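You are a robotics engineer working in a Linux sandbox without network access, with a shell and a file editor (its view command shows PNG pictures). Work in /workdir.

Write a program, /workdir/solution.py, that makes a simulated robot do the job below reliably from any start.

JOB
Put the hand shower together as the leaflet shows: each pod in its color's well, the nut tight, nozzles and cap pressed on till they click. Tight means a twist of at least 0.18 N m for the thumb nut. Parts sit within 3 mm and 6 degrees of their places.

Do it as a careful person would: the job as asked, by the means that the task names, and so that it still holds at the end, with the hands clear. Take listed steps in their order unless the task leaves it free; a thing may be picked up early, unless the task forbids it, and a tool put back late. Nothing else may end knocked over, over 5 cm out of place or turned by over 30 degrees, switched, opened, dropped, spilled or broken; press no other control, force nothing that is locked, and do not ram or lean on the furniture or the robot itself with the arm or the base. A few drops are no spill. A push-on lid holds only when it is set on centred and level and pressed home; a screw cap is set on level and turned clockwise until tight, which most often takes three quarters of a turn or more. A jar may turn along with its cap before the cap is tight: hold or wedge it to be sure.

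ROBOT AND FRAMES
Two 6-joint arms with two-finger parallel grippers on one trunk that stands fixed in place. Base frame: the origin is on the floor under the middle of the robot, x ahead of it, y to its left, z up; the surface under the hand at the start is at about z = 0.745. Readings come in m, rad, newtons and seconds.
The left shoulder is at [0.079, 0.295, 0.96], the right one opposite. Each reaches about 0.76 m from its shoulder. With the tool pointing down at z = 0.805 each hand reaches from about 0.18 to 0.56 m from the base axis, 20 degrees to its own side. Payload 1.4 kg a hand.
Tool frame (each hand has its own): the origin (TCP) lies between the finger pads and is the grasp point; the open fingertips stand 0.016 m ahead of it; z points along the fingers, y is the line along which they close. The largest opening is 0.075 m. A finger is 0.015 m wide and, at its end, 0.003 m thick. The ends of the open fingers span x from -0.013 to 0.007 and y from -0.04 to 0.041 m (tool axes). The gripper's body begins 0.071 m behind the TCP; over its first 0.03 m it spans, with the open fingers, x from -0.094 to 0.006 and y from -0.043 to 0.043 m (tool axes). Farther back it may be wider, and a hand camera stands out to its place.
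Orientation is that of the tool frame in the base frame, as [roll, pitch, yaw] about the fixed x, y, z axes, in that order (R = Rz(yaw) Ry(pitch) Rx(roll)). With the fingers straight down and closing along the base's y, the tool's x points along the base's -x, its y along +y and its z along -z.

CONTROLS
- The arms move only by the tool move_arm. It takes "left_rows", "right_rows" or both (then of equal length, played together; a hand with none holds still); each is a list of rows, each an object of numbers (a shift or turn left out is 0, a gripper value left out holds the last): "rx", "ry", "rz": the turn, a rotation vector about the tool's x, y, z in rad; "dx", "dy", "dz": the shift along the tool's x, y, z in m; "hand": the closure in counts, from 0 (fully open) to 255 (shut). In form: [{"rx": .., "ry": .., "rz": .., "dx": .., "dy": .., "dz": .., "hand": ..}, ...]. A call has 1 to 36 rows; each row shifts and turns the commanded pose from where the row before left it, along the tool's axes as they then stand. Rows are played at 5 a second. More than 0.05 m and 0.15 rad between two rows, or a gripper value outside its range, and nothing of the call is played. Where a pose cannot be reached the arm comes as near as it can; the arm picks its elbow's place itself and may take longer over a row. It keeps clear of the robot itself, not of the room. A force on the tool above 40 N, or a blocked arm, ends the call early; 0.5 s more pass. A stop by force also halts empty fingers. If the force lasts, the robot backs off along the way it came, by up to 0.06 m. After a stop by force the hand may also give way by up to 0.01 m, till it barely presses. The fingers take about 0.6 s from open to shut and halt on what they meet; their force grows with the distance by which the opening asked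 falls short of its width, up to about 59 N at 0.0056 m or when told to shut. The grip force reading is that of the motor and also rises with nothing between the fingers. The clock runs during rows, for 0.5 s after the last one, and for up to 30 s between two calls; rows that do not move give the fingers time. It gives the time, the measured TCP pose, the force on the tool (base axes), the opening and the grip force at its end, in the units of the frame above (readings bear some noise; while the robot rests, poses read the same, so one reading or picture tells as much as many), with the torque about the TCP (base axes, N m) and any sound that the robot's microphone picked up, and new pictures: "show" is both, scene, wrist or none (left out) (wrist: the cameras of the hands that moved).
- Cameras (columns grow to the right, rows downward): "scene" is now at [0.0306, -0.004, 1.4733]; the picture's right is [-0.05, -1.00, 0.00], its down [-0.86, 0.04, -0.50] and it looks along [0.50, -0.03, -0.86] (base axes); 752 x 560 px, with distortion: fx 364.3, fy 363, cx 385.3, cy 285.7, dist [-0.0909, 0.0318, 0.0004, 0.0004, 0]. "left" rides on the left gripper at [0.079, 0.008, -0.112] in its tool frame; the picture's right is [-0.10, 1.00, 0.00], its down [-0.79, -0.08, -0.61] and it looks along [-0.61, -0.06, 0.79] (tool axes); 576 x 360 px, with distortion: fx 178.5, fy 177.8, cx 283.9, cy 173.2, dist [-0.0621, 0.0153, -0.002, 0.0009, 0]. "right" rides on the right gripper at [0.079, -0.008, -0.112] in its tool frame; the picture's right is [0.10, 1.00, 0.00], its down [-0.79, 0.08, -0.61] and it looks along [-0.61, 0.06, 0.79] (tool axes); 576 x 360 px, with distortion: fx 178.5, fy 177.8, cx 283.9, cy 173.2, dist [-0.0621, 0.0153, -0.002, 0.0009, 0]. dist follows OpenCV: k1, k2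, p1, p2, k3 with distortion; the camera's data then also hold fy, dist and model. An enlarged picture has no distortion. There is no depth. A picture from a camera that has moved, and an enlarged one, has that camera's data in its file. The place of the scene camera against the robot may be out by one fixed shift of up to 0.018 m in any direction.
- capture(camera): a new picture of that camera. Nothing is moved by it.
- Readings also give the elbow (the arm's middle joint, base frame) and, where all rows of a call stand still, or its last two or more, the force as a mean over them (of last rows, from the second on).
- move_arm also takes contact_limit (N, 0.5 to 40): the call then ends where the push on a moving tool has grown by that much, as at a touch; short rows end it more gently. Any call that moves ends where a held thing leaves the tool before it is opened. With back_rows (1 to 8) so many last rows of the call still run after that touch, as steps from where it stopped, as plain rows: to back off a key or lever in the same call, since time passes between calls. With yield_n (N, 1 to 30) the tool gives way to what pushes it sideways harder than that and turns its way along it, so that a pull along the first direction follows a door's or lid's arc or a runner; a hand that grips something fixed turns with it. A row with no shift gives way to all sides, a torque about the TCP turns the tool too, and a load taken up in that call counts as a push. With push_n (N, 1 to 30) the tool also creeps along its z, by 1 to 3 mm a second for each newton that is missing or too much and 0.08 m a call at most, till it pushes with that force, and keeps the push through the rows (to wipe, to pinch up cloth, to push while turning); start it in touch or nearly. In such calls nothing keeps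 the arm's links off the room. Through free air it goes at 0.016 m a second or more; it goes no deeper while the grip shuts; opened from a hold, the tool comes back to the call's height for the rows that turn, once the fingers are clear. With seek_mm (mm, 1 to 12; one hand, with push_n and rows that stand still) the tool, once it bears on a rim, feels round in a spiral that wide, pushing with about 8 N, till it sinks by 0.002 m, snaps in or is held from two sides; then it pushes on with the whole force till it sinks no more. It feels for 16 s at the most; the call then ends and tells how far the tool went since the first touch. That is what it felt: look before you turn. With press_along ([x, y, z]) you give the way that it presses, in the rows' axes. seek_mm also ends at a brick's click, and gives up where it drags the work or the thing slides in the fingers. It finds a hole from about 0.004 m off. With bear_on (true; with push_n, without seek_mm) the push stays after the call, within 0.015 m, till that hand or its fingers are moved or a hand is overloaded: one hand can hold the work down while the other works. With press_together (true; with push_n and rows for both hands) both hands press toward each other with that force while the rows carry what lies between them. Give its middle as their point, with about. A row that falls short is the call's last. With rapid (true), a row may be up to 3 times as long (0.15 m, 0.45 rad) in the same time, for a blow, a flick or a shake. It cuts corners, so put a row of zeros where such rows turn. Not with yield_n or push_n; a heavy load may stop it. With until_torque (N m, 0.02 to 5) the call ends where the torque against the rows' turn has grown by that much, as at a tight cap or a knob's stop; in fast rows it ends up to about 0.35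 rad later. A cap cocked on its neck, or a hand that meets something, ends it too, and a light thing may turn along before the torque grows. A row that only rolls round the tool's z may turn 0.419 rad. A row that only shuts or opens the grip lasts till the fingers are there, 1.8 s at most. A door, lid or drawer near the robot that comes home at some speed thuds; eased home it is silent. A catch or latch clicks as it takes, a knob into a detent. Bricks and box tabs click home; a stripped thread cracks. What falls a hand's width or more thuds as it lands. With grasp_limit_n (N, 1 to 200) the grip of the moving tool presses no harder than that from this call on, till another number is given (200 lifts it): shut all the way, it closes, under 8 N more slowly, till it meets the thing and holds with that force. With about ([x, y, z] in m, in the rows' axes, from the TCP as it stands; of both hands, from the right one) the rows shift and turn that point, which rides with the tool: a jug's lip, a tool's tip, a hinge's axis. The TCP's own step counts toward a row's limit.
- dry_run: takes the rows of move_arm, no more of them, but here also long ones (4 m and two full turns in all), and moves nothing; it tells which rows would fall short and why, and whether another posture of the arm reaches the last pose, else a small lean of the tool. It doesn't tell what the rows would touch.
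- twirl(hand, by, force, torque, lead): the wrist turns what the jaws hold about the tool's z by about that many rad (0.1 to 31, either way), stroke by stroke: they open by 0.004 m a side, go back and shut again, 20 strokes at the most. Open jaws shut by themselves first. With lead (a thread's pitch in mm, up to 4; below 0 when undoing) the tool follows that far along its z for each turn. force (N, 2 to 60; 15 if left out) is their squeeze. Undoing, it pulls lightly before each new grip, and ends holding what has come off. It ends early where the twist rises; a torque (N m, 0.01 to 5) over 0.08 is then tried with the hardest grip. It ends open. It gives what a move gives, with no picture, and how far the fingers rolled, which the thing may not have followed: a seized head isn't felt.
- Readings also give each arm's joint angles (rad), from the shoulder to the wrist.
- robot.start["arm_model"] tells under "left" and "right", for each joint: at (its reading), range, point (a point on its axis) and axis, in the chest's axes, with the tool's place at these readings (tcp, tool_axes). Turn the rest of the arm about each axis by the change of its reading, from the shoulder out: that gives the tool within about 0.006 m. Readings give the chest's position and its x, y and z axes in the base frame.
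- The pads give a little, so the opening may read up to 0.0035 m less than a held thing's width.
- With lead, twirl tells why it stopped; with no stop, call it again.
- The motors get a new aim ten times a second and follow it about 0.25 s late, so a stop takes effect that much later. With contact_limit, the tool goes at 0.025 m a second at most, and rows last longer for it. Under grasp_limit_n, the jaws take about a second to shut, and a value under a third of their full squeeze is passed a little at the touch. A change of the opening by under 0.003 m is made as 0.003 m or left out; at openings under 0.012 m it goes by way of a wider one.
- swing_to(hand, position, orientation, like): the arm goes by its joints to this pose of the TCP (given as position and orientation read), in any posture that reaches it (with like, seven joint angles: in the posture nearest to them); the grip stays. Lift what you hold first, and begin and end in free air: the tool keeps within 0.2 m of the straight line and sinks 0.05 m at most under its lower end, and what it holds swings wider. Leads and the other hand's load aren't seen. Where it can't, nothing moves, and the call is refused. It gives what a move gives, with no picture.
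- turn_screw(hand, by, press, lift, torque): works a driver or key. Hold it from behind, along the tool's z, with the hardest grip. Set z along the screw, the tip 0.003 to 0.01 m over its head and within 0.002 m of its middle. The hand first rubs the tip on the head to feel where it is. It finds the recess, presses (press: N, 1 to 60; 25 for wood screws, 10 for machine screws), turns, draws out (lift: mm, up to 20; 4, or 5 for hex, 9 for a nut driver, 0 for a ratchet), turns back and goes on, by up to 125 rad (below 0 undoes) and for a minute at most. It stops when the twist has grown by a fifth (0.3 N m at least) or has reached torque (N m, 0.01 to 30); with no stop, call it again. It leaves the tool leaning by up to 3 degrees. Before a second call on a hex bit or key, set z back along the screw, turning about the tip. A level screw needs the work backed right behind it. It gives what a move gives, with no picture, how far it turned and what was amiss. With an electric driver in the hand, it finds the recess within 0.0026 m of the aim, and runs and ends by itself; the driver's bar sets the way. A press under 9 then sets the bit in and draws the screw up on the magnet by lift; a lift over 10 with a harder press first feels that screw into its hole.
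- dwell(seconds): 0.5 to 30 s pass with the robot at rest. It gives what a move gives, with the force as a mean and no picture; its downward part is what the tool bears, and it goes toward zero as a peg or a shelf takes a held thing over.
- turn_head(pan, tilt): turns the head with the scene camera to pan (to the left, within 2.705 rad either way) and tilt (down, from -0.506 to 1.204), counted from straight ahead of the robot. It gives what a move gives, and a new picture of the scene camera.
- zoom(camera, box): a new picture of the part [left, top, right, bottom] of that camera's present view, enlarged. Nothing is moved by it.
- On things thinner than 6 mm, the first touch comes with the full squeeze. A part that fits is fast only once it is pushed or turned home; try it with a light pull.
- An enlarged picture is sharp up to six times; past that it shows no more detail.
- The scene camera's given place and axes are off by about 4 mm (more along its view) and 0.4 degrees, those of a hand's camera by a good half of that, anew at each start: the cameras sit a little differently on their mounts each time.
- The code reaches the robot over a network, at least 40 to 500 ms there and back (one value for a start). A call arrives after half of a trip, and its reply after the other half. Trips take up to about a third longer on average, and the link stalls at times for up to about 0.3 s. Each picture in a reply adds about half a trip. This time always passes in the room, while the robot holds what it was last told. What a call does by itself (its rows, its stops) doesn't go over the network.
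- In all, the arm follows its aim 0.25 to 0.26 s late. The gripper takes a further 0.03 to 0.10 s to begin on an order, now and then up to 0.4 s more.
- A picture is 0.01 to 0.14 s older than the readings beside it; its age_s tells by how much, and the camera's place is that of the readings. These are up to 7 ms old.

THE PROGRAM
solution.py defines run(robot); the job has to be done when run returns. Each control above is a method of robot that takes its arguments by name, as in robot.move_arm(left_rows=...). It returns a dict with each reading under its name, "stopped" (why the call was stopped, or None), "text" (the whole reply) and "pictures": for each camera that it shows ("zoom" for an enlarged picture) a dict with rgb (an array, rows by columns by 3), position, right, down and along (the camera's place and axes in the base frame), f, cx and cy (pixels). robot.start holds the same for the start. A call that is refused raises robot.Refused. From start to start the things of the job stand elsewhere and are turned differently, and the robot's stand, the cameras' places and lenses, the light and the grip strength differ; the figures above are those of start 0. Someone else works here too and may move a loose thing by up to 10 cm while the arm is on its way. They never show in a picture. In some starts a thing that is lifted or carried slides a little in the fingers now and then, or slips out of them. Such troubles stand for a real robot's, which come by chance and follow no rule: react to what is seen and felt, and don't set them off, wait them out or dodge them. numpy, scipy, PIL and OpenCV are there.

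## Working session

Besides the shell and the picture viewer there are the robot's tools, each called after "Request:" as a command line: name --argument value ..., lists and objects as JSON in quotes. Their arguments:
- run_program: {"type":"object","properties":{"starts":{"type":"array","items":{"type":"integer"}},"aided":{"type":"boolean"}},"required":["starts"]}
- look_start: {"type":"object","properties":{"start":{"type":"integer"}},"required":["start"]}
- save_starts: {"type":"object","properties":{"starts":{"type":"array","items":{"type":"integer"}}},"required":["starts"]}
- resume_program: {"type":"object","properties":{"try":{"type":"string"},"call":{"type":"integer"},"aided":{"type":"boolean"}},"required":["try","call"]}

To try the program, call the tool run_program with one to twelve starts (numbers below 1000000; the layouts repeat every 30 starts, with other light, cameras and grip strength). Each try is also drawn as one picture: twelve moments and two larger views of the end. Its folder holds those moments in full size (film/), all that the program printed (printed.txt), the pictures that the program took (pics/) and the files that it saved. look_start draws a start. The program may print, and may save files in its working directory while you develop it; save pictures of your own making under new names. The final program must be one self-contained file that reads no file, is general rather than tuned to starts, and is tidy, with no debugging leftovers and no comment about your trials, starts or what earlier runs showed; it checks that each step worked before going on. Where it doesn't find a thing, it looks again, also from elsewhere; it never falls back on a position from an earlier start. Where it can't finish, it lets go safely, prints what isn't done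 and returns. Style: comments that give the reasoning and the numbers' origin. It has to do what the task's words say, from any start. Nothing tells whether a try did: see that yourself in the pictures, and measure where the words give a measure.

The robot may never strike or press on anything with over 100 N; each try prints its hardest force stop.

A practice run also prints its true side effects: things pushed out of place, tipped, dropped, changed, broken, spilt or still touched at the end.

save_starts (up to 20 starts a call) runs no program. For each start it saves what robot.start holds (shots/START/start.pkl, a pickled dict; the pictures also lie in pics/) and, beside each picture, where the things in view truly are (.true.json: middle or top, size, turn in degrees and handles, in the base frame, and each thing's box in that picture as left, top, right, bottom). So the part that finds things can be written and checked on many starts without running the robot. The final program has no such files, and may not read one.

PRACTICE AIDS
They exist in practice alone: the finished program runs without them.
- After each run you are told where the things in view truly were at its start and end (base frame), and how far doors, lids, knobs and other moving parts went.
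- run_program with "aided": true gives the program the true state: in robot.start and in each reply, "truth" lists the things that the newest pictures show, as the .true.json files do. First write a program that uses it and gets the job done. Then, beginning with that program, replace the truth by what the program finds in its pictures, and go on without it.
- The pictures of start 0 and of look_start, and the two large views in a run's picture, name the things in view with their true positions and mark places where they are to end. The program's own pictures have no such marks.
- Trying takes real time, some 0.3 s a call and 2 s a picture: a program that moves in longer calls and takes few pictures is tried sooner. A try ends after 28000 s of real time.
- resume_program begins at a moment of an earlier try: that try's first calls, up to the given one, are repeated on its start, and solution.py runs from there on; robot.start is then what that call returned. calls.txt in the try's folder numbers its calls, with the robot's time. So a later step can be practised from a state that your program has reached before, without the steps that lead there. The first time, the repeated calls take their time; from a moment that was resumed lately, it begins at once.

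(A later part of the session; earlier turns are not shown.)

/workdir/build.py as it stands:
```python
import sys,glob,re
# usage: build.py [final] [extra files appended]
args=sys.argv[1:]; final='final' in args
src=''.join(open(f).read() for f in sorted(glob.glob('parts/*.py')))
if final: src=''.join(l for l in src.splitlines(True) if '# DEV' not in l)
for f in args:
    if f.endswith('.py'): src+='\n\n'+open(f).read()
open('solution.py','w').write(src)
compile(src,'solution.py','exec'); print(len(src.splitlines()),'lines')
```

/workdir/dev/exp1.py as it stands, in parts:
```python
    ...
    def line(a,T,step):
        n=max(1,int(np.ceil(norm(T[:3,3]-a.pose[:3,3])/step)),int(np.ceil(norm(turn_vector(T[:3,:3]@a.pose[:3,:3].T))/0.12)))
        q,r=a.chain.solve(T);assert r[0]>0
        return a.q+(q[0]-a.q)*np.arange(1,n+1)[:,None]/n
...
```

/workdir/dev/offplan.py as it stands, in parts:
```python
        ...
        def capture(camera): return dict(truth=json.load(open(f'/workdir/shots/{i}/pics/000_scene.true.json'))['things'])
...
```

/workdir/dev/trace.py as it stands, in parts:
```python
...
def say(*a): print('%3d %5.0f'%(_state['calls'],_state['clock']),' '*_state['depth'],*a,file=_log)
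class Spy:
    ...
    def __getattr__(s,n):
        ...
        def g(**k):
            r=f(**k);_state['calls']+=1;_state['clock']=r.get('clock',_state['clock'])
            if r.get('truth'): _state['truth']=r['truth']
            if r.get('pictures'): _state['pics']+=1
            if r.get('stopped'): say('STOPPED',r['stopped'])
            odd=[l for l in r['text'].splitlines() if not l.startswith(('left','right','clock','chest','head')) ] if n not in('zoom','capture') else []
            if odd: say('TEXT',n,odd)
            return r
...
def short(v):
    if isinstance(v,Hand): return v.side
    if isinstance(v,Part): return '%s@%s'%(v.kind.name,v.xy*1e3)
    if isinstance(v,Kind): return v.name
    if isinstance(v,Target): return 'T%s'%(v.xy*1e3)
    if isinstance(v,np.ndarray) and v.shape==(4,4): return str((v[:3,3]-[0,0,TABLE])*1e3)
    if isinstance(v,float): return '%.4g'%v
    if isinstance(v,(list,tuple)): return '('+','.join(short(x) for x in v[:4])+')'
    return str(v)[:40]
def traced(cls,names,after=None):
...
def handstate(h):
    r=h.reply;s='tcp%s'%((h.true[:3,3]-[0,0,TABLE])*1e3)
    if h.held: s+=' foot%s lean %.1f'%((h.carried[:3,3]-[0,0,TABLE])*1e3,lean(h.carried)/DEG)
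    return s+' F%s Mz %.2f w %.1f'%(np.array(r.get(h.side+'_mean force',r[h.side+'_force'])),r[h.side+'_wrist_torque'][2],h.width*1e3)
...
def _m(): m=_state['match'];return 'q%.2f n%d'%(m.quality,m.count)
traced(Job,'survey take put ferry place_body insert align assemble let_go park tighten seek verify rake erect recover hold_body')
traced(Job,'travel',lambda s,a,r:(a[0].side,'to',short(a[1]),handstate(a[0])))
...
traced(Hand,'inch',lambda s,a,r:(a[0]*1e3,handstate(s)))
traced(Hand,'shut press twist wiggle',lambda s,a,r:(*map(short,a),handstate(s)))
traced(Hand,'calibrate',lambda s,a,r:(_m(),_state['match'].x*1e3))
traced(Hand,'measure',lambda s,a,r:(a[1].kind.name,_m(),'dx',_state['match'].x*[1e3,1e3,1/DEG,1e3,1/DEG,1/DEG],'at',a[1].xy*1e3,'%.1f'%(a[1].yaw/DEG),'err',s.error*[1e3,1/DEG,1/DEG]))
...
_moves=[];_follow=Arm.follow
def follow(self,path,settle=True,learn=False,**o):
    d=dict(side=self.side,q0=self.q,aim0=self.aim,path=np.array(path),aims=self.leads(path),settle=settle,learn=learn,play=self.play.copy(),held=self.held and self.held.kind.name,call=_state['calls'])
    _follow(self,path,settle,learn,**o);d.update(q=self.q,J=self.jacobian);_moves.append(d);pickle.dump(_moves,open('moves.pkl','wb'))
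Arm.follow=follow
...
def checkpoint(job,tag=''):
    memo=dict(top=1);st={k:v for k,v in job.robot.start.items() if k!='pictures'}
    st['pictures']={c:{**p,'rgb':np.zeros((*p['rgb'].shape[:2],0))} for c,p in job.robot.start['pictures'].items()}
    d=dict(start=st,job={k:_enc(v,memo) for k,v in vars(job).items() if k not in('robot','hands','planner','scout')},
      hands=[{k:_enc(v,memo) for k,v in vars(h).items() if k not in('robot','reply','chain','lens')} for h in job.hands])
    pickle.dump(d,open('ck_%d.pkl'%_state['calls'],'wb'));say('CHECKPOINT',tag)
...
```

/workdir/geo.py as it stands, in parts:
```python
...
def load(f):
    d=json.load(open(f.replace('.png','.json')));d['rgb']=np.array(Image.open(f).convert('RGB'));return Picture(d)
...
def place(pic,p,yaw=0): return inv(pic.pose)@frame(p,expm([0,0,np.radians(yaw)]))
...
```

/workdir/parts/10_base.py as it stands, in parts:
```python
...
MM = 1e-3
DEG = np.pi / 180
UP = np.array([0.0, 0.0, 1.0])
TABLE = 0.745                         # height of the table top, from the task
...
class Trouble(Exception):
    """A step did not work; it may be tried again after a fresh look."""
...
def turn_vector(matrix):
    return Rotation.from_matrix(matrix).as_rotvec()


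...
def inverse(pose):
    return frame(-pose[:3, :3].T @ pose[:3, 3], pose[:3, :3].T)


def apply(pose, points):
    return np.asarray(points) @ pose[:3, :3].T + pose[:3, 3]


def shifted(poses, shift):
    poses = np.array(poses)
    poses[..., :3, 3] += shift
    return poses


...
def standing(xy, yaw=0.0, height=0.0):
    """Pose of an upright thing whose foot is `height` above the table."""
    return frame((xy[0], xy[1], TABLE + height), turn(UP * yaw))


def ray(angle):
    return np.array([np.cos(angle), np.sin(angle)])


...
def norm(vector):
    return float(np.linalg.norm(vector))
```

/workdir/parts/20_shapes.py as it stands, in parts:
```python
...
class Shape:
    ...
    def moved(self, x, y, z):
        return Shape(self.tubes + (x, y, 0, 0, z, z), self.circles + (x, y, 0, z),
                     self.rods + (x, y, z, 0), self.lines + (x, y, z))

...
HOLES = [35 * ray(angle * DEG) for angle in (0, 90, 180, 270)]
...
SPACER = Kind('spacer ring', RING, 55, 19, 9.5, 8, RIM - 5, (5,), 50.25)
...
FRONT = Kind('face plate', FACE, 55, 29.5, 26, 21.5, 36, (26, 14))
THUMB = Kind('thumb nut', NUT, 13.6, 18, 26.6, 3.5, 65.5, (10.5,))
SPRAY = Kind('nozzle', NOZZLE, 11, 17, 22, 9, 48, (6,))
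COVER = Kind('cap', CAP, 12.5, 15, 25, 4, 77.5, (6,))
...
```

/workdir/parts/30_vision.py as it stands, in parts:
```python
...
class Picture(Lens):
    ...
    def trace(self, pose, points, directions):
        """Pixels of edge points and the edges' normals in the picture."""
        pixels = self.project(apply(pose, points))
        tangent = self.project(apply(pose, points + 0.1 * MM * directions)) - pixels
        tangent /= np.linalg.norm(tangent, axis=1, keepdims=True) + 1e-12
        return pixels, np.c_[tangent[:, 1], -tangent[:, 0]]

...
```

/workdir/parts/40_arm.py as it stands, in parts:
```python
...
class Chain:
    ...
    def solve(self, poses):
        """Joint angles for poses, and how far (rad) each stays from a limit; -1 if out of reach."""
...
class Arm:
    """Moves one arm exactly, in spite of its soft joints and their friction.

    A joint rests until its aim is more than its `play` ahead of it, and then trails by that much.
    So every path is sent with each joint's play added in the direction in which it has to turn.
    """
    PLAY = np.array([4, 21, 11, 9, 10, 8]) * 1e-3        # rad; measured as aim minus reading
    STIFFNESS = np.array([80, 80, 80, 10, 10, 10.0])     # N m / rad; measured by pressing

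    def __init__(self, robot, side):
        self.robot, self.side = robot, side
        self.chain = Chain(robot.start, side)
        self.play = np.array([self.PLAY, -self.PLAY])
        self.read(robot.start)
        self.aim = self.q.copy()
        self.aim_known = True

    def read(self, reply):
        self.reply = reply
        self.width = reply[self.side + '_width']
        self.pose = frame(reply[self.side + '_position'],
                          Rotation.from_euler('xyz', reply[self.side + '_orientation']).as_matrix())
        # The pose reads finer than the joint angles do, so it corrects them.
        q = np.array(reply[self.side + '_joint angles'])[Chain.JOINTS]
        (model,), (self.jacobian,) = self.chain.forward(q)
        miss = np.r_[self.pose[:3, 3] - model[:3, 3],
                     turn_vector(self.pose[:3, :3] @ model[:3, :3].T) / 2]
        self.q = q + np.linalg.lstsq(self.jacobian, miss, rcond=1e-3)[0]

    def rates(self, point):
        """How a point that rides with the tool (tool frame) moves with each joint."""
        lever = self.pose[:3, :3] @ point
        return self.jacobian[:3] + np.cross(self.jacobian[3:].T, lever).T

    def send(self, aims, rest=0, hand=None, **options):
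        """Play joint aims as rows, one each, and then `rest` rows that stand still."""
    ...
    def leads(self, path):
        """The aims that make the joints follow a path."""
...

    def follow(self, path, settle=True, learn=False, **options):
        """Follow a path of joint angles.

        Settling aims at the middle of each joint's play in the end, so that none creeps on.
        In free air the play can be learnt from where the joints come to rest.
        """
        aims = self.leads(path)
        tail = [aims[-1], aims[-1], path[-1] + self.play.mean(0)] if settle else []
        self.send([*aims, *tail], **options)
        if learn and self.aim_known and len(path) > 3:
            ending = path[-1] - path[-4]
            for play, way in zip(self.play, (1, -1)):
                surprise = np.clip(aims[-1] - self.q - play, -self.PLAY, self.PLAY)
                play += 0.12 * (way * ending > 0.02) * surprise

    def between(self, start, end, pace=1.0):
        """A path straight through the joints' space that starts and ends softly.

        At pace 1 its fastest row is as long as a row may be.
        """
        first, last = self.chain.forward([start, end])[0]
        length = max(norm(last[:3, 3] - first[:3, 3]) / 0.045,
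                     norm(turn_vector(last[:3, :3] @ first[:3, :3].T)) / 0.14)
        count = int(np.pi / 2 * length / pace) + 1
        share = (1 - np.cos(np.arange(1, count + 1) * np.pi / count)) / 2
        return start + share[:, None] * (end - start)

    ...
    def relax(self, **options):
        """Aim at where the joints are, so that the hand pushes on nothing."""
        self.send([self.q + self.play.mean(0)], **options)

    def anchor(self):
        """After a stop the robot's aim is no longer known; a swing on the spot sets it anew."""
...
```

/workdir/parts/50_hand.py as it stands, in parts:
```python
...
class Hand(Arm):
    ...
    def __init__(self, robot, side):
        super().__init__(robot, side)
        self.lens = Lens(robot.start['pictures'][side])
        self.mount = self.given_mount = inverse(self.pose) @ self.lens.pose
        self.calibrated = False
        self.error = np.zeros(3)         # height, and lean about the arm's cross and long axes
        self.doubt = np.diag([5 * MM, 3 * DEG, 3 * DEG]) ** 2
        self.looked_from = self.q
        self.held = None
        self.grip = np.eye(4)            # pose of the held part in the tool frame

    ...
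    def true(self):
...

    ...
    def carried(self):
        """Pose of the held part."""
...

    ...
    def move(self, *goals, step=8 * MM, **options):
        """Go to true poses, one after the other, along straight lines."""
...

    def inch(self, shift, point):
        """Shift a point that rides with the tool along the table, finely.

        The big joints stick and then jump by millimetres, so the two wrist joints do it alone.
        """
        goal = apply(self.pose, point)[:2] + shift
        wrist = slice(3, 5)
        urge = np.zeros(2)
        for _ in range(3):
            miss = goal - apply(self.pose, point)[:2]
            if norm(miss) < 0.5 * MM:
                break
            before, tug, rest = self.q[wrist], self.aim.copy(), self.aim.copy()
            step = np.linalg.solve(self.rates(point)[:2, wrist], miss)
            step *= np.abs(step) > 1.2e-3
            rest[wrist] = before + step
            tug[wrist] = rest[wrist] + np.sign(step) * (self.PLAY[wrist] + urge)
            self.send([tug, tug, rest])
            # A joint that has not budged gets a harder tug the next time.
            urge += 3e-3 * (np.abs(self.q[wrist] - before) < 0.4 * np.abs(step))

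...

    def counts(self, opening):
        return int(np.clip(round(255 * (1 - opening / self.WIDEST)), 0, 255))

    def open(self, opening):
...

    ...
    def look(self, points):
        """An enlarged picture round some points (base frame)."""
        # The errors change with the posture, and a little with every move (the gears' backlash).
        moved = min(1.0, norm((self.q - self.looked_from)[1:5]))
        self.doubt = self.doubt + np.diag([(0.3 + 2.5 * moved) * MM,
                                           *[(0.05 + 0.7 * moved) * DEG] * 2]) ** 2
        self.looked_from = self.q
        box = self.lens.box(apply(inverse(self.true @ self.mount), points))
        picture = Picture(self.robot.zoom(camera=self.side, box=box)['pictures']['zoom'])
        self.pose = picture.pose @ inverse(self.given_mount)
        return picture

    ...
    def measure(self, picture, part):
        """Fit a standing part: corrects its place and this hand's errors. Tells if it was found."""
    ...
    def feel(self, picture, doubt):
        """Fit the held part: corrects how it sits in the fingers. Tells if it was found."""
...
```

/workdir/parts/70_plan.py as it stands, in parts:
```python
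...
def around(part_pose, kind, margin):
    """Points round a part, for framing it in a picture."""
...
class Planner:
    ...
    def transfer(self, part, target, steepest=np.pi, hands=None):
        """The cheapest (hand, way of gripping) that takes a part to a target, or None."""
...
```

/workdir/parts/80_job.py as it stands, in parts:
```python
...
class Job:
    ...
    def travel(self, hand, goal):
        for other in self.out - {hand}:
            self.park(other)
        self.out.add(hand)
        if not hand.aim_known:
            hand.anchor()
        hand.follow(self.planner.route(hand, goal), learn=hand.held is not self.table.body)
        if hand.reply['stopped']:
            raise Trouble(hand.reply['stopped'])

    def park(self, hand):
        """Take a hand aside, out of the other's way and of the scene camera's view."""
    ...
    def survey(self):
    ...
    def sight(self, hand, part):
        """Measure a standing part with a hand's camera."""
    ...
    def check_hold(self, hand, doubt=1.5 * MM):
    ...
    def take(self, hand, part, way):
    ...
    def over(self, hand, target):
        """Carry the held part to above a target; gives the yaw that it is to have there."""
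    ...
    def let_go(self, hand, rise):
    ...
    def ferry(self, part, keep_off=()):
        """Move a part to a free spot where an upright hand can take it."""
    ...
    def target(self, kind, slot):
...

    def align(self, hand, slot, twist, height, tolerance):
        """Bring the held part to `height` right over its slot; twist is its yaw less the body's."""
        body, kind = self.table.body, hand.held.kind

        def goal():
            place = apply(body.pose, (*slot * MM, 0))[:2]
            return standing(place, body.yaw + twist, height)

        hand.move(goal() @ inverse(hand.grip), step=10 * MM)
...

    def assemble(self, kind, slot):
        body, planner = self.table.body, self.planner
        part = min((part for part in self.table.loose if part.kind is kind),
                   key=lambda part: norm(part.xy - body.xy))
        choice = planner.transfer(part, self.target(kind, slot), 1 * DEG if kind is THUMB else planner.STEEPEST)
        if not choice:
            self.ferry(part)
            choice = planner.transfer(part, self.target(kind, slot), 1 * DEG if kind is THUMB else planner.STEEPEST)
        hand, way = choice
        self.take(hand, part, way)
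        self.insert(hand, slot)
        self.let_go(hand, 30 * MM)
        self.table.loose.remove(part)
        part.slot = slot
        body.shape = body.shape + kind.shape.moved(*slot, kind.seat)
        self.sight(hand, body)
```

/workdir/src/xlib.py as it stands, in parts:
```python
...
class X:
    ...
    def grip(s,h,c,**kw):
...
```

```bash
cd /workdir && python3 - <<'EOF'
p='parts/40_arm.py';s=open(p).read()
s=s.replace('''    PLAY = np.array([4, 21, 11, 9, 10, 8]) * 1e-3        # rad; measured as aim minus reading
''','''    # Aim minus reading (rad) while a joint turns forward and backward; medians of many moves.
    PLAY = np.array([(5, 22, 8, 13, 11, 12), (-3, -28, -16, -10, -11, -11)]) * 1e-3
''').replace("        self.play = np.array([self.PLAY, -self.PLAY])\n","")
a=s.index('    def follow(');b=s.index('    def between(')
s=s[:a]+'''    def follow(self, path, settle=True, **options):
        """Follow a path of joint angles.

        Settling aims at the middle of each joint's play in the end, so that none creeps on.
        """
        aims = self.leads(path)
        tail = [aims[-1], aims[-1], path[-1] + self.PLAY.mean(0)] if settle else []
        self.send([*aims, *tail], **options)

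'''+s[b:]
s=s.replace('self.play','self.PLAY')
s=s.replace("        self.width = reply[self.side + '_width']\n","        self.width = reply[self.side + '_width']\n        self.force = np.array(reply[self.side + '_force'])\n")
open(p,'w').write(s)
p='parts/50_hand.py';s=open(p).read()
a=s.index('    def inch(');b=s.index('    def counts(')
s=s[:a]+'''    def wrist_turn(self, shift, point):
        """The turn of the two wrist joints that shifts a point of the tool along the table."""
        step = np.zeros(6)
        step[3:5] = np.linalg.solve(self.rates(point)[:2, 3:5], shift)
        return step

    def inch(self, shift, point):
        """Shift a point that rides with the tool along the table, finely.

        The big joints stick and then jump by millimetres, so the two wrist joints do it alone.
        """
        goal = apply(self.pose, point)[:2] + shift
        urge = np.zeros(6)
        for _ in range(3):
            miss = goal - apply(self.pose, point)[:2]
            if norm(miss) < 0.5 * MM:
                break
            before, step = self.q, self.wrist_turn(miss, point)
            turning = np.abs(step) > 1.2e-3
            tug = before + step + np.where(step > 0, *self.PLAY) + np.sign(step) * urge
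            rest = before + step + self.PLAY.mean(0)
            self.send(np.where(turning, [tug, tug, rest], self.aim), rest=1)
            # A joint that has not budged gets a harder tug the next time.
            urge += 3e-3 * (np.abs(self.q - before) < 0.4 * np.abs(step))

    def drift(self, point):
        """How far a point of the tool moves along the table for each unit that a dip lowers it."""
        rate = self.rates(point)[:, 1]
        return rate[:2] / -rate[2]

    def dip(self, depth, point):
        """Lower a point by the shoulder alone: however it sticks, the point keeps to a known line."""
        aim = self.aim.copy()
        aim[1] = self.q[1] + depth / -self.rates(point)[2, 1] + self.PLAY[0, 1]
        self.send(np.linspace(self.aim, aim, 6)[1:], rest=2)

    def stir(self, shift, point, radius):
        """Work a part that rests on a rim toward its hole, which seems to be `shift` away.

        The wrist's aim spirals round that place. Friction lets the part trail the aim as on a
        leash, so it is first drawn to the middle and then swept round it.
        """
        middle = self.aim + self.wrist_turn(shift, point)
        self.send([middle + self.wrist_turn(radius * share * ray(angle), point) for angle, share in
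                   zip(np.arange(20) * np.pi / 4, np.linspace(0.5, 1, 20))] + [middle], rest=1)

    def press(self, force):
        """Push straight down with `force` (N): each joint is aimed beyond where it is by its load."""
        bend = self.jacobian[2] * -force / self.STIFFNESS
        half = np.ptp(self.PLAY, axis=0) / 2
        aim = self.q + bend + self.PLAY.mean(0) + half * np.tanh(bend / half)
        self.send(np.linspace(self.aim, aim, 4)[1:], rest=2)

'''+s[b:]
s=s.replace("        self.looked_from = self.q\n        self.held","        self.looked_from, self.looked_under = self.q, self.force\n        self.held")
s=s.replace('''        self.doubt = self.doubt + np.diag([(0.3 + 2.5 * moved) * MM,
                                           *[(0.05 + 0.7 * moved) * DEG] * 2]) ** 2
        self.looked_from = self.q
''','''        load = abs(self.force[2] - self.looked_under[2])
        self.doubt = self.doubt + np.diag([(0.3 + 2.5 * moved + 0.4 * load) * MM,
                                           *[(0.05 + 0.7 * moved + 0.04 * load) * DEG] * 2]) ** 2
        self.looked_from, self.looked_under = self.q, self.force
''').replace("# The errors change with the posture, and a little with every move (the gears' backlash).","# The errors change with posture and load, and a little with every move (the gears' backlash).")
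open(p,'w').write(s)
p='parts/80_job.py';s=open(p).read()
s=s.replace(", learn=hand.held is not self.table.body)",")")
a=s.index('    def align(');b=s.index('    def assemble(')
s=s[:a]+'''    def seat(self, slot, twist, height):
        """Pose of a part over a slot of the body; twist is its yaw less the body's."""
        body = self.table.body
        return standing(apply(body.pose, (*slot * MM, 0))[:2], body.yaw + twist, height)

    def gauge(self, hand, slot):
        """See the held part and the body in one picture: the way to its slot, and its height."""
        body, kind = self.table.body, hand.held.kind
        body.doubt = max(body.doubt, 2 * MM)
        picture = hand.look(np.vstack([around(hand.carried, kind, 5 * MM),
                                       around(self.seat(slot, 0, kind.seat * MM), kind, 12 * MM)]))
        if not hand.feel(picture, 0.7 * MM):
            self.check_hold(hand)
        if not hand.measure(picture, body):
            body.doubt = 6 * MM
            self.sight(hand, body)
        return self.seat(slot, 0, 0)[:2, 3] - hand.carried[:2, 3], hand.carried[2, 3] - TABLE

    def align(self, hand, slot, twist, level):
        """Hold the part just above `level`, so that a dip takes it into its slot."""
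        foot = hand.grip[:3, 3]

        def hover():
            there = self.seat(slot, twist, level + 6 * MM)
            return shifted(there, (*-6 * MM * hand.drift(foot), 0)) @ inverse(hand.grip)

        hand.move(shifted(hover(), UP * 8 * MM), hover(), step=6 * MM)
        for attempts_left in range(4, -1, -1):
            miss, height = self.gauge(hand, slot)
            miss -= (height - level) * hand.drift(foot)
            askew = turn_vector(hover()[:3, :3] @ hand.true[:3, :3].T)
            askew[2] *= hand.held.kind is FRONT
            if not attempts_left:
                break
            if norm(miss) > 5 * MM or not 0 < height - level < 11 * MM or norm(askew) > 2 * DEG:
                hand.move(shifted(hover(), UP * 14 * MM), hover(), step=6 * MM)
            elif norm(miss) > 0.9 * MM:
                hand.inch(miss, foot)
            else:
                break
        return height

    def enter(self, hand, slot, twist, level):
        """Lead the held part past the narrow place at `level`."""
        foot = hand.grip[:3, 3]
        for _ in range(3):
            hand.dip(self.align(hand, slot, twist, level) - level + 6 * MM, foot)
            for radius in (8 * MM, 12 * MM, 16 * MM, None):
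                miss, height = self.gauge(hand, slot)
                if height < level - 1.2 * MM:
                    return
                if radius is None or norm(miss) > 6 * MM:
                    break
                hand.stir(miss, foot, radius)
        raise Trouble(f'the {hand.held.kind.name} does not go in')

    def insert(self, hand, slot):
        body, kind = self.table.body, hand.held.kind
        twist = self.over(hand, self.target(kind, slot)) - body.yaw
        self.check_hold(hand)
        body.doubt = max(body.doubt, 5 * MM)
        self.sight(hand, body)
        for entry in kind.entries:
            self.enter(hand, slot, twist, (kind.seat + entry) * MM)
        hand.move(self.seat(slot, twist, (kind.seat - 4) * MM) @ inverse(hand.grip),
                  step=3 * MM, settle=False, rest=2)
        self.gauge(hand, slot)

'''+s[b:]
open(p,'w').write(s)
p='dev/trace.py';s=open(p).read()
s=s.replace("def follow(self,path,settle=True,learn=False,**o):","def follow(self,path,settle=True,**o):").replace("learn=learn,play=self.play.copy(),","").replace("_follow(self,path,settle,learn,**o)","_follow(self,path,settle,**o)")
s=s.replace("shut press twist wiggle","shut press twist stir dip").replace("insert align assemble","insert enter assemble")
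s=s.replace("traced(Hand,'calibrate'","traced(Job,'gauge',lambda s,a,r:(r[0]*1e3,'h %.1f'%(r[1]*1e3),handstate(a[0])))\ntraced(Hand,'calibrate'")
s=s.replace("    if isinstance(v,float)","    if isinstance(v,np.ndarray) and v.ndim==1 and len(v)<4 and abs(v).max()<1: return str(v*1e3)\n    if isinstance(v,float)")
s=s.replace("            odd=[","            if r.get('sound') or r.get('sounds'): say('SOUND',r.get('sound'),r.get('sounds'))\n            odd=[").replace("if odd: say('TEXT',n,odd)","odd=[l for l in odd if not l.startswith('truth')]\n            if odd: say('TEXT',n,odd,[k for k in r if not k.startswith(('left','right','clock','chest','head'))])")
s+='''
def truth(job,*words):
    T=job.robot.capture(camera='scene')['truth']
    say('TRUTH',*['%s %s z%.0f %.0f;'%(t['name'][-9:],np.array(t['centre'][:2])*1e3,(t['foot_top_z'][0]-TABLE)*1e3,t['yaw']) for t in T if any(w in t['name'] for w in words) and ('body' in t['name'] or t['foot_top_z'][0]>TABLE+.003)])
'''
open(p,'w').write(s)
EOF
cat > dev/exp5.py <<'EOF'
def fetch(job,kind,slot,steep):
    body=job.table.body
    part=min((p for p in job.table.loose if p.kind is kind),key=lambda p:norm(p.xy-body.xy))
    choice=job.planner.transfer(part,job.target(kind,slot),steep)
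    if not choice:
        job.ferry(part);choice=job.planner.transfer(part,job.target(kind,slot),steep)
    hand,way=choice;job.take(hand,part,way)
    twist=job.over(hand,job.target(kind,slot))-body.yaw
    job.check_hold(hand);body.doubt=5*MM;job.sight(hand,body)
    return hand,part,twist
def done(job,hand,part,slot):
    body=job.table.body;job.table.loose.remove(part);part.slot=slot
    body.shape=body.shape+part.kind.shape.moved(*slot,part.kind.seat);body.doubt=5*MM;job.sight(hand,body)
def again(job,f):
    for attempt in range(3):
        try: return f()
        except Trouble:
            if any(h.held for h in job.hands): raise
            job.survey()
def run(robot):
    job=Job(Spy(robot));Z=np.zeros(2)
    try:
        job.survey();variant=int(round(job.table.body.xy[0]*1e3))%2;say('variant',variant)
        again(job,job.place_body)
        for kind in (SPACER,FRONT): again(job,lambda:job.assemble(kind,Z))
        checkpoint(job,'face')
        hand,part,twist=again(job,lambda:fetch(job,THUMB,Z,1*DEG))
        job.enter(hand,Z,twist,76*MM);checkpoint(job,'nut on');truth(job,'nut','body')
        hand.relax()
        for i in range(8 if variant else 3):
            r=job.robot.twirl(hand=hand.side,by=6.3 if variant else 25,lead=1.0,force=15,torque=0.25);hand.read(r);say('twirl',handstate(hand));truth(job,'nut','body')
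            if 'tight' in r['text'] or 'rose' in r['text'] or 'torque' in (r['stopped'] or ''): break
        hand.anchor();hand.held=None;hand.open(36*MM);hand.move(shifted(hand.true,UP*30*MM));done(job,hand,part,Z);checkpoint(job,'nut done')
        for kind,slot in [(SPRAY,HOLES[0]),(SPRAY,HOLES[2]),(COVER,Z)]:
            hand,part,twist=again(job,lambda:fetch(job,kind,slot,17*DEG))
            level=(kind.seat+kind.entries[0])*MM
            hand.dip(job.align(hand,slot,twist,level)-level+6*MM,hand.grip[:3,3]);job.gauge(hand,slot)
            for f in (4,9,14,20,26,32):
                hand.press(f);job.gauge(hand,slot)
                if 'click' in hand.reply['text']: break
            job.let_go(hand,30*MM);truth(job,'nozzle','cap','body');done(job,hand,part,slot)
        for h in list(job.out): job.park(h)
    except Exception:
        say(traceback.format_exc()[-600:])
EOF
python3 build.py dev/trace.py dev/exp5.py
```

```text
1463 lines
```

Request:
run_program --starts '[34,35,32,37]' --aided true

```text
start 34: the program ran to its end; ended at 836 s after 255 calls; force stops 0; side effects: shw nozzle2 is still touched; picture: runs/014_start34/film.png
truly, at the start (base frame, m): hand shower body middle [0.559, -0.088, 0.783], turned -96.0 degrees; white filter pod middle [0.447, 0.175, 0.758], turned 75.0 degrees; black filter pod middle [0.347, -0.023, 0.758], turned 151.0 degrees; orange filter pod middle [0.366, 0.034, 0.758], turned 61.0 degrees; spacer ring middle [0.576, 0.172, 0.754], turned -127.0 degrees; spreader plate middle [0.4, 0.288, 0.754], turned -154.0 degrees; rotor middle [0.515, 0.309, 0.752], turned -78.0 degrees; face plate middle [0.571, -0.405, 0.76], turned -28.0 degrees; spray nozzle middle [0.42, 0.083, 0.754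], turned -26.0 degrees; spray nozzle middle [0.393, -0.257, 0.754], turned -145.0 degrees; spray nozzle middle [0.4, -0.206, 0.754], turned 70.0 degrees; spray nozzle middle [0.406, -0.332, 0.754], turned 138.0 degrees; thumb nut middle [0.456, -0.246, 0.754], turned 124.0 degrees; center cap middle [0.443, -0.094, 0.752], turned 124.0 degrees
truly, at the end (base frame, m): hand shower body middle [0.349, -0.064, 0.783], turned -116.0 degrees; white filter pod middle [0.447, 0.175, 0.758], turned 75.0 degrees; black filter pod middle [0.367, 0.131, 0.758], turned 165.0 degrees; orange filter pod middle [0.452, -0.174, 0.758], turned 27.0 degrees; spacer ring middle [0.38, 0.003, 0.771], turned 128.0 degrees; spreader plate middle [0.4, 0.288, 0.754], turned -154.0 degrees; rotor middle [0.515, 0.309, 0.752], turned -78.0 degrees; face plate middle [0.381, 0.003, 0.796], turned -29.0 degrees; spray nozzle middle [0.364, -0.028, 0.805], turned 167.0 degrees; spray nozzle middle [0.393, -0.257, 0.754], turned -145.0 degrees; spray nozzle middle [0.401, -0.207, 0.795], turned 70.0 degrees; spray nozzle middle [0.406, -0.332, 0.754], turned 138.0 degrees; thumb nut middle [0.381, 0.003, 0.825], turned 100.0 degrees; center cap middle [0.443, -0.094, 0.752], turned 124.0 degrees

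start 35: the program ran to its end; ended at 582 s after 261 calls; force stops 0; side effects: none; picture: runs/014_start35/film.png
truly, at the start (base frame, m): hand shower body middle [0.466, -0.054, 0.783], turned -99.0 degrees; white filter pod middle [0.358, 0.397, 0.758], turned 104.0 degrees; black filter pod middle [0.262, -0.125, 0.758], turned 135.0 degrees; orange filter pod middle [0.272, 0.378, 0.758], turned -178.0 degrees; spacer ring middle [0.277, 0.124, 0.754], turned 126.0 degrees; spreader plate middle [0.383, 0.272, 0.754], turned 6.0 degrees; rotor middle [0.574, 0.266, 0.752], turned 173.0 degrees; face plate middle [0.544, -0.451, 0.76], turned 84.0 degrees; spray nozzle middle [0.317, -0.047, 0.754], turned 175.0 degrees; spray nozzle middle [0.436, 0.146, 0.754], turned -12.0 degrees; spray nozzle middle [0.327, -0.192, 0.754], turned -35.0 degrees; spray nozzle middle [0.243, -0.429, 0.754], turned -73.0 degrees; thumb nut middle [0.378, -0.222, 0.754], turned 83.0 degrees; center cap middle [0.301, -0.252, 0.752], turned -120.0 degrees; leaflet middle [0.667, -0.038, 0.878], turned -92.0 degrees
truly, at the end (base frame, m): hand shower body middle [0.38, -0.031, 0.783], turned -88.0 degrees; white filter pod middle [0.358, 0.397, 0.758], turned 104.0 degrees; black filter pod middle [0.262, -0.125, 0.758], turned 135.0 degrees; orange filter pod middle [0.272, 0.378, 0.758], turned -178.0 degrees; spacer ring middle [0.377, 0.043, 0.771], turned 129.0 degrees; spreader plate middle [0.383, 0.272, 0.754], turned 6.0 degrees; rotor middle [0.574, 0.266, 0.752], turned 173.0 degrees; face plate middle [0.378, 0.043, 0.796], turned 178.0 degrees; spray nozzle middle [0.379, 0.078, 0.801], turned -136.0 degrees; spray nozzle middle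 [0.377, 0.008, 0.802], turned -45.0 degrees; spray nozzle middle [0.327, -0.192, 0.754], turned -35.0 degrees; spray nozzle middle [0.243, -0.429, 0.754], turned -73.0 degrees; thumb nut middle [0.378, 0.043, 0.826], turned -51.0 degrees; center cap middle [0.378, 0.043, 0.836], turned -151.0 degrees; glass shade middle [0.32, -0.695, 0.775], turned -73.0 degrees; glass shade middle [0.495, -0.635, 0.775], turned -90.0 degrees

start 32: the program ran to its end; ended at 111 s after 72 calls; force stops 0; side effects: shw face is still touched; picture: runs/014_start32/film.png
truly, at the start (base frame, m): hand shower body middle [0.515, -0.021, 0.783], turned -84.0 degrees; white filter pod middle [0.273, 0.134, 0.758], turned 12.0 degrees; black filter pod middle [0.251, -0.074, 0.758], turned -8.0 degrees; orange filter pod middle [0.353, 0.454, 0.758], turned -110.0 degrees; spacer ring middle [0.533, 0.233, 0.754], turned 104.0 degrees; spreader plate middle [0.275, 0.234, 0.754], turned 96.0 degrees; rotor middle [0.525, 0.426, 0.752], turned 5.0 degrees; face plate middle [0.527, -0.282, 0.76], turned -180.0 degrees; spray nozzle middle [0.298, -0.046, 0.754], turned 163.0 degrees; spray nozzle middle [0.364, -0.276, 0.754], turned 62.0 degrees; spray nozzle middle [0.354, 0.128, 0.754], turned 104.0 degrees; spray nozzle middle [0.356, -0.207, 0.754], turned 27.0 degrees; thumb nut middle [0.396, -0.022, 0.754], turned -5.0 degrees; center cap middle [0.26, -0.235, 0.752], turned -161.0 degrees
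truly, at the end (base frame, m): hand shower body middle [0.337, -0.008, 0.783], turned -75.0 degrees; white filter pod middle [0.273, 0.134, 0.758], turned 12.0 degrees; black filter pod middle [0.251, -0.074, 0.758], turned -8.0 degrees; orange filter pod middle [0.353, 0.454, 0.758], turned -110.0 degrees; spacer ring middle [0.317, 0.064, 0.771], turned 73.0 degrees; spreader plate middle [0.275, 0.234, 0.754], turned 96.0 degrees; rotor middle [0.525, 0.426, 0.752], turned 5.0 degrees; face plate middle [0.311, 0.055, 0.839], turned -79.0 degrees; spray nozzle middle [0.298, -0.046, 0.754], turned 163.0 degrees; spray nozzle middle [0.364, -0.276, 0.754], turned 62.0 degrees; spray nozzle middle [0.354, 0.128, 0.754], turned 104.0 degrees; spray nozzle middle [0.356, -0.207, 0.754], turned 27.0 degrees; thumb nut middle [0.396, -0.022, 0.754], turned -5.0 degrees; center cap middle [0.26, -0.235, 0.752], turned -161.0 degrees; leaflet middle [0.751, 0.044, 0.878], turned -92.0 degrees

start 37: the program ran to its end; ended at 287 s after 153 calls; force stops 0; side effects: shw face is still touched; picture: runs/014_start37/film.png
truly, at the start (base frame, m): hand shower body middle [0.498, -0.218, 0.783], turned -88.0 degrees; white filter pod middle [0.571, 0.184, 0.758], turned 135.0 degrees; black filter pod middle [0.387, 0.183, 0.758], turned 178.0 degrees; orange filter pod middle [0.41, 0.1, 0.758], turned 76.0 degrees; spacer ring middle [0.543, 0.023, 0.754], turned 122.0 degrees; spreader plate middle [0.425, 0.295, 0.754], turned 103.0 degrees; rotor middle [0.336, -0.029, 0.752], turned -24.0 degrees; face plate middle [0.41, -0.475, 0.76], turned -133.0 degrees; spray nozzle middle [0.342, 0.109, 0.754], turned -178.0 degrees; spray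 nozzle middle [0.283, -0.102, 0.754], turned -37.0 degrees; spray nozzle middle [0.653, -0.376, 0.754], turned -86.0 degrees; spray nozzle middle [0.587, -0.218, 0.754], turned 82.0 degrees; thumb nut middle [0.405, -0.18, 0.754], turned -27.0 degrees; center cap middle [0.306, -0.268, 0.752], turned -137.0 degrees
truly, at the end (base frame, m): hand shower body middle [0.333, -0.091, 0.783], turned -94.0 degrees; white filter pod middle [0.571, 0.184, 0.758], turned 135.0 degrees; black filter pod middle [0.387, 0.183, 0.758], turned 178.0 degrees; orange filter pod middle [0.41, 0.1, 0.758], turned 76.0 degrees; spacer ring middle [0.339, -0.017, 0.771], turned -1.0 degrees; spreader plate middle [0.425, 0.295, 0.754], turned 103.0 degrees; rotor middle [0.471, 0.177, 0.752], turned 15.0 degrees; face plate middle [0.334, -0.01, 0.822], turned -102.0 degrees; spray nozzle middle [0.342, 0.109, 0.754], turned -178.0 degrees; spray nozzle middle [0.283, -0.102, 0.754], turned -37.0 degrees; spray nozzle middle [0.653, -0.376, 0.754], turned -86.0 degrees; spray nozzle middle [0.587, -0.218, 0.754], turned 82.0 degrees; thumb nut middle [0.405, -0.18, 0.754], turned -27.0 degrees; center cap middle [0.306, -0.268, 0.752], turned -137.0 degrees
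```

```bash
cd /workdir; awk '/CHECKPOINT face/{f=1} f' runs/014_start35/log.txt | grep -v "feel q\|measure\|  take\|shut\|travel" | cut -c1-260 | awk '/enter/{f=1} f' | head -n 75
```

```text
119   207  enter right [0.0 0.0] 2.543 0.076
120   211   move to [369.8  48.1 102.4] tcp[368.6  48.5 102.0] foot[368.5  48.4  81.6] lean 0.1 F[ 1.3 -0.2  0.5] Mz 0.00 w 26.6
121   211   gauge [ 0.6 -1.6] h 81.5 tcp[369.0  48.8 101.8] foot[368.9  48.7  81.5] lean 0.1 F[ 1.3 -0.2  0.5] Mz 0.00 w 26.6
124   217   inch [ 1.8 -0.6] tcp[369.4  46.8 101.5] foot[369.4  46.5  81.2] lean 0.9 F[-0.8 -0.7 -1.7] Mz 0.01 w 26.6
125   217   gauge [-0.3  1.0] h 81.2 tcp[369.4  46.6 101.6] foot[369.5  46.2  81.2] lean 1.0 F[-0.8 -0.7 -1.7] Mz 0.01 w 26.6
128   223   inch [0.8 2.0] tcp[369.2  47.1 101.9] foot[369.2  46.8  81.5] lean 0.8 F[-1.6 -1.5 -0.3] Mz -0.01 w 26.6
129   223   gauge [0.4 0.3] h 81.6 tcp[369.0  46.9 101.9] foot[369.0  46.6  81.6] lean 0.9 F[-1.6 -1.5 -0.3] Mz -0.01 w 26.6
132   229   inch [1.6 1.4] tcp[372.1  49.9 100.7] foot[372.3  49.8  80.4] lean 1.3 F[1.6 1.6 0.8] Mz -0.01 w 26.6
133   229   gauge [-3.1 -2.6] h 80.1 tcp[372.0  49.7 100.4] foot[372.2  49.6  80.1] lean 1.3 F[1.6 1.6 0.8] Mz -0.01 w 26.6
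136   235   inch [-2.3 -1.8] tcp[370.0  48.8 100.7] foot[370.1  48.6  80.4] lean 0.9 F[-0.7  0.8 -0.3] Mz 0.03 w 26.6
137   235   gauge [-0.8 -0.9] h 80.3 tcp[369.8  48.4 100.5] foot[369.8  48.2  80.3] lean 0.9 F[-0.7  0.8 -0.3] Mz 0.03 w 26.6
138   238   dip 0.01029 [-0.1 -0.1 20.4] tcp[368.3  47.8  92.1] foot[368.1  47.3  71.9] lean 1.1 F[-3.1 -3.5  1.3] Mz 0.00 w 26.6
139   238   gauge [0.4 0.2] h 72.5 tcp[368.1  47.6  92.8] foot[368.1  47.2  72.5] lean 1.0 F[-3.1 -3.5  1.3] Mz 0.00 w 26.6
139   238  CHECKPOINT nut on
140   238  TRUTH ower body [382.0 -35.0] z0 -84; thumb nut [374.0  39.0] z72 59;
142   310  TEXT twirl ['fingers rolled: 1.466', 'strokes: 4'] ['stopped', 'text', 'fingers rolled', 'strokes', 'truth', 'pictures']
142   310  twirl tcp[385.2  54.7  72.5] foot[386.3  54.8  52.3] lean 3.7 F[3.5 2.6 2.4] Mz 0.03 w 74.8
143   310  TRUTH ower body [380.0 -33.0] z0 -87; thumb nut [376.0  41.0] z72 -23;
144   353  STOPPED the arm has no room for the strokes
144   353  TEXT twirl ['fingers rolled: 0.367', 'strokes: 3', 'stopped: the arm has no room for the strokes'] ['stopped', 'text', 'fingers rolled', 'strokes', 'truth', 'pictures']
144   353  twirl tcp[375.4  50.4  70.7] foot[376.1  49.7  50.5] lean 3.1 F[1.1 2.8 2.5] Mz 0.05 w 26.6
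145   353  TRUTH ower body [380.0 -32.0] z0 -88; thumb nut [377.0  42.0] z72 -43;
146   383  STOPPED the arm has no room for the strokes
146   383  TEXT twirl ['fingers rolled: 0.209', 'strokes: 3', 'stopped: the arm has no room for the strokes'] ['stopped', 'text', 'fingers rolled', 'strokes', 'truth', 'pictures']
146   383  twirl tcp[376.2  50.4  71.1] foot[377.7  49.5  50.9] lean 5.5 F[3.2 1.4 1.1] Mz 0.15 w 26.4
147   383  TRUTH ower body [380.0 -31.0] z0 -88; thumb nut [378.0  43.0] z72 -52;
150   388  move to [376.7  50.6 101.0] tcp[376.3  50.1 100.3] F[1.3 0.2 0.3] Mz -0.02 w 35.9
151   388  CHECKPOINT nut done
151   388    park right
156   407   move to [434.8 145.1  24.5] tcp[434.8 145.0  24.8] F[ 1.6 -0.6 -0.3] Mz -0.01 w 35.6
159   411   move to [434.9 145.1  70.4] tcp[434.3 145.1  70.8] foot[434.1 145.0  45.4] lean 0.1 F[-1.2  1.7  0.1] Mz 0.03 w 19.8
164   420  move to [377.4   7.3  86.2] tcp[378.7   8.3  86.6] foot[378.6   8.1  60.4] lean 0.2 F[-0.4  0.1 -0.7] Mz 0.00 w 20.7
165   420  gauge [-2.5 -1.5] h 60.7 tcp[378.4   8.0  86.4] foot[378.3   7.9  60.7] lean 0.5 F[-0.4  0.1 -0.7] Mz 0.00 w 20.7
168   427  inch [-0.7 -3.1] tcp[377.7   5.5  86.9] foot[377.4   5.0  61.2] lean 1.2 F[ 1.8 -0.5  0.6] Mz 0.01 w 20.7
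169   427  gauge [-1.1  1.4] h 60.8 tcp[377.1   5.3  86.4] foot[376.8   4.8  60.8] lean 1.2 F[ 1.8 -0.5  0.6] Mz 0.01 w 20.7
170   430  dip 0.01278 [ 0.4 -0.0 25.6] tcp[374.2   6.7  78.6] foot[373.4   6.6  53.0] lean 1.3 F[-1.3  1.2  4.9] Mz 0.01 w 20.7
171   430  gauge [2.6 0.2] h 53.8 tcp[373.8   6.4  79.2] foot[373.0   6.3  53.8] lean 1.3 F[-1.3  1.2  4.9] Mz 0.01 w 20.7
172   433  press 4 tcp[374.4   6.5  79.2] foot[373.6   6.4  53.8] lean 1.3 F[-1.4  1.8  5.2] Mz 0.00 w 20.7
173   433  gauge [2.6 0.3] h 53.7 tcp[373.9   6.2  79.1] foot[373.0   6.1  53.7] lean 1.3 F[-1.4  1.8  5.2] Mz 0.00 w 20.7
174   436  press 9 tcp[374.2   6.6  77.1] foot[373.3   6.5  51.8] lean 1.3 F[0.5 0.2 9.8] Mz -0.01 w 20.7
175   436  gauge [2.6 0.3] h 52.4 tcp[373.6   6.3  77.7] foot[372.7   6.1  52.4] lean 1.4 F[0.5 0.2 9.8] Mz -0.01 w 20.7
176   439   TEXT move_arm ['heard: snap'] ['stopped', 'text', 'heard', 'truth', 'pictures']
176   439  press 14 tcp[374.1   6.9  73.6] foot[373.2   6.8  48.3] lean 1.5 F[-0.3 -0.2 15.5] Mz -0.01 w 20.7
177   439  gauge [2.7 0.4] h 48.6 tcp[373.9   6.1  73.7] foot[372.9   6.0  48.6] lean 1.5 F[-0.3 -0.2 15.5] Mz -0.01 w 20.7
178   442  press 20 tcp[374.1   6.9  73.1] foot[373.0   6.9  48.1] lean 1.6 F[-0.2  0.6 22.6] Mz 0.05 w 20.7
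179   442  gauge [2.7 0.2] h 48.9 tcp[373.8   6.3  73.7] foot[372.8   6.3  48.9] lean 1.4 F[-0.2  0.6 22.6] Mz 0.05 w 20.7
180   445  press 26 tcp[372.8   8.1  71.9] foot[371.7   8.3  47.1] lean 1.4 F[-0.2 -0.1 28.9] Mz 0.02 w 20.7
181   445  gauge [ 3.6 -0.8] h 45.1 tcp[372.5   7.6  69.7] foot[371.4   7.9  45.1] lean 1.4 F[-0.2 -0.1 28.9] Mz 0.02 w 20.7
182   448  press 32 tcp[371.2   8.8  65.0] foot[369.9   9.3  40.4] lean 1.8 F[ 0.8 -1.1 34.2] Mz 0.04 w 20.7
183   448  gauge [ 3.8 -1.2] h 45.0 tcp[370.8   8.2  69.3] foot[369.4   8.8  45.0] lean 1.8 F[ 0.8 -1.1 34.2] Mz 0.04 w 20.7
183   448  let_go left 0.03
186   454   move to [374.1   6.6 109.4] tcp[374.3   6.6 109.0] F[-0.2  1.4 -1.4] Mz -0.01 w 29.7
187   454  TRUTH ower body [380.0 -31.0] z0 -88; ay nozzle [376.0   8.0] z48 -46;
192   464   move to [316.1 -49.2  24.5] tcp[315.6 -50.9  25.2] F[ 1.8 -1.9 -0.7] Mz -0.03 w 35.6
195   469   move to [315.6 -50.7  69.2] tcp[315.7 -50.8  68.0] foot[314.4 -49.2  43.8] lean 0.1 F[-0.3 -0.2 -0.1] Mz -0.01 w 19.8
200   478  move to [381.9  75.9  83.9] tcp[382.0  74.1  84.3] foot[380.3  74.2  60.4] lean 0.2 F[ 1.8 -1.3  0.0] Mz 0.00 w 20.7
201   478  gauge [-1.2  2.4] h 60.6 tcp[382.2  74.0  84.1] foot[380.2  74.0  60.6] lean 0.1 F[ 1.8 -1.3  0.0] Mz 0.00 w 20.7
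204   484  inch [1.1 1.0] tcp[383.0  75.3  84.2] foot[381.0  75.4  60.8] lean 0.3 F[ 0.5 -0.2 -0.3] Mz -0.01 w 20.7
205   484  gauge [-2.2  1.6] h 60.5 tcp[383.3  75.4  83.7] foot[381.2  75.5  60.5] lean 0.3 F[ 0.5 -0.2 -0.3] Mz -0.01 w 20.7
206   488  dip 0.0125 [ 2.1  0.0 23.2] tcp[379.3  77.0  77.3] foot[376.7  77.4  54.1] lean 1.3 F[-1.4  1.1  4.1] Mz -0.03 w 20.7
207   488  gauge [ 0.9 -0.2] h 55.0 tcp[379.4  76.9  78.0] foot[376.8  77.3  55.0] lean 1.3 F[-1.4  1.1  4.1] Mz -0.03 w 20.7
208   491  press 4 tcp[379.4  76.6  78.2] foot[376.8  77.0  55.1] lean 1.2 F[-0.8  0.8  4.8] Mz 0.00 w 20.7
209   491  gauge [ 0.9 -0.2] h 54.8 tcp[379.6  76.5  77.7] foot[376.9  76.9  54.8] lean 1.3 F[-0.8  0.8  4.8] Mz 0.00 w 20.7
210   494  press 9 tcp[379.4  76.6  76.2] foot[376.7  77.1  53.3] lean 1.3 F[ 0.2  0.3 10.6] Mz 0.02 w 20.7
211   494  gauge [ 1.0 -0.2] h 54.2 tcp[379.7  76.6  77.0] foot[376.9  77.0  54.2] lean 1.3 F[ 0.2  0.3 10.6] Mz 0.02 w 20.7
212   497   TEXT move_arm ['heard: snap'] ['stopped', 'text', 'heard', 'truth', 'pictures']
212   497  press 14 tcp[379.5  76.8  72.1] foot[376.7  77.3  49.3] lean 1.5 F[ 0.1  0.3 15.5] Mz 0.00 w 20.7
213   497  gauge [ 1.1 -0.3] h 49.9 tcp[379.5  76.6  72.5] foot[376.6  77.1  49.9] lean 1.4 F[ 0.1  0.3 15.5] Mz 0.00 w 20.7
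214   500  press 20 tcp[379.5  77.0  71.8] foot[376.6  77.5  49.1] lean 1.5 F[-0.6  0.7 23.1] Mz 0.05 w 20.7
215   500  gauge [ 1.1 -0.3] h 49.9 tcp[379.8  76.9  72.5] foot[376.8  77.3  49.9] lean 1.5 F[-0.6  0.7 23.1] Mz 0.05 w 20.7
216   503  press 26 tcp[378.2  77.5  71.0] foot[375.1  78.0  48.4] lean 1.9 F[-0.4  0.8 29.1] Mz 0.00 w 20.7
217   503  gauge [ 1.2 -0.3] h 49.9 tcp[378.2  77.6  72.4] foot[375.2  78.1  49.9] lean 1.6 F[-0.4  0.8 29.1] Mz 0.00 w 20.7
218   506  press 32 tcp[376.5  78.9  68.5] foot[373.2  79.5  46.1] lean 2.2 F[-0.2  0.1 32.9] Mz 0.02 w 20.7
219   506  gauge [ 1.3 -0.3] h 49.8 tcp[376.7  78.9  72.3] foot[373.5  79.4  49.8] lean 2.0 F[-0.2  0.1 32.9] Mz 0.02 w 20.7
219   506  let_go left 0.03
```

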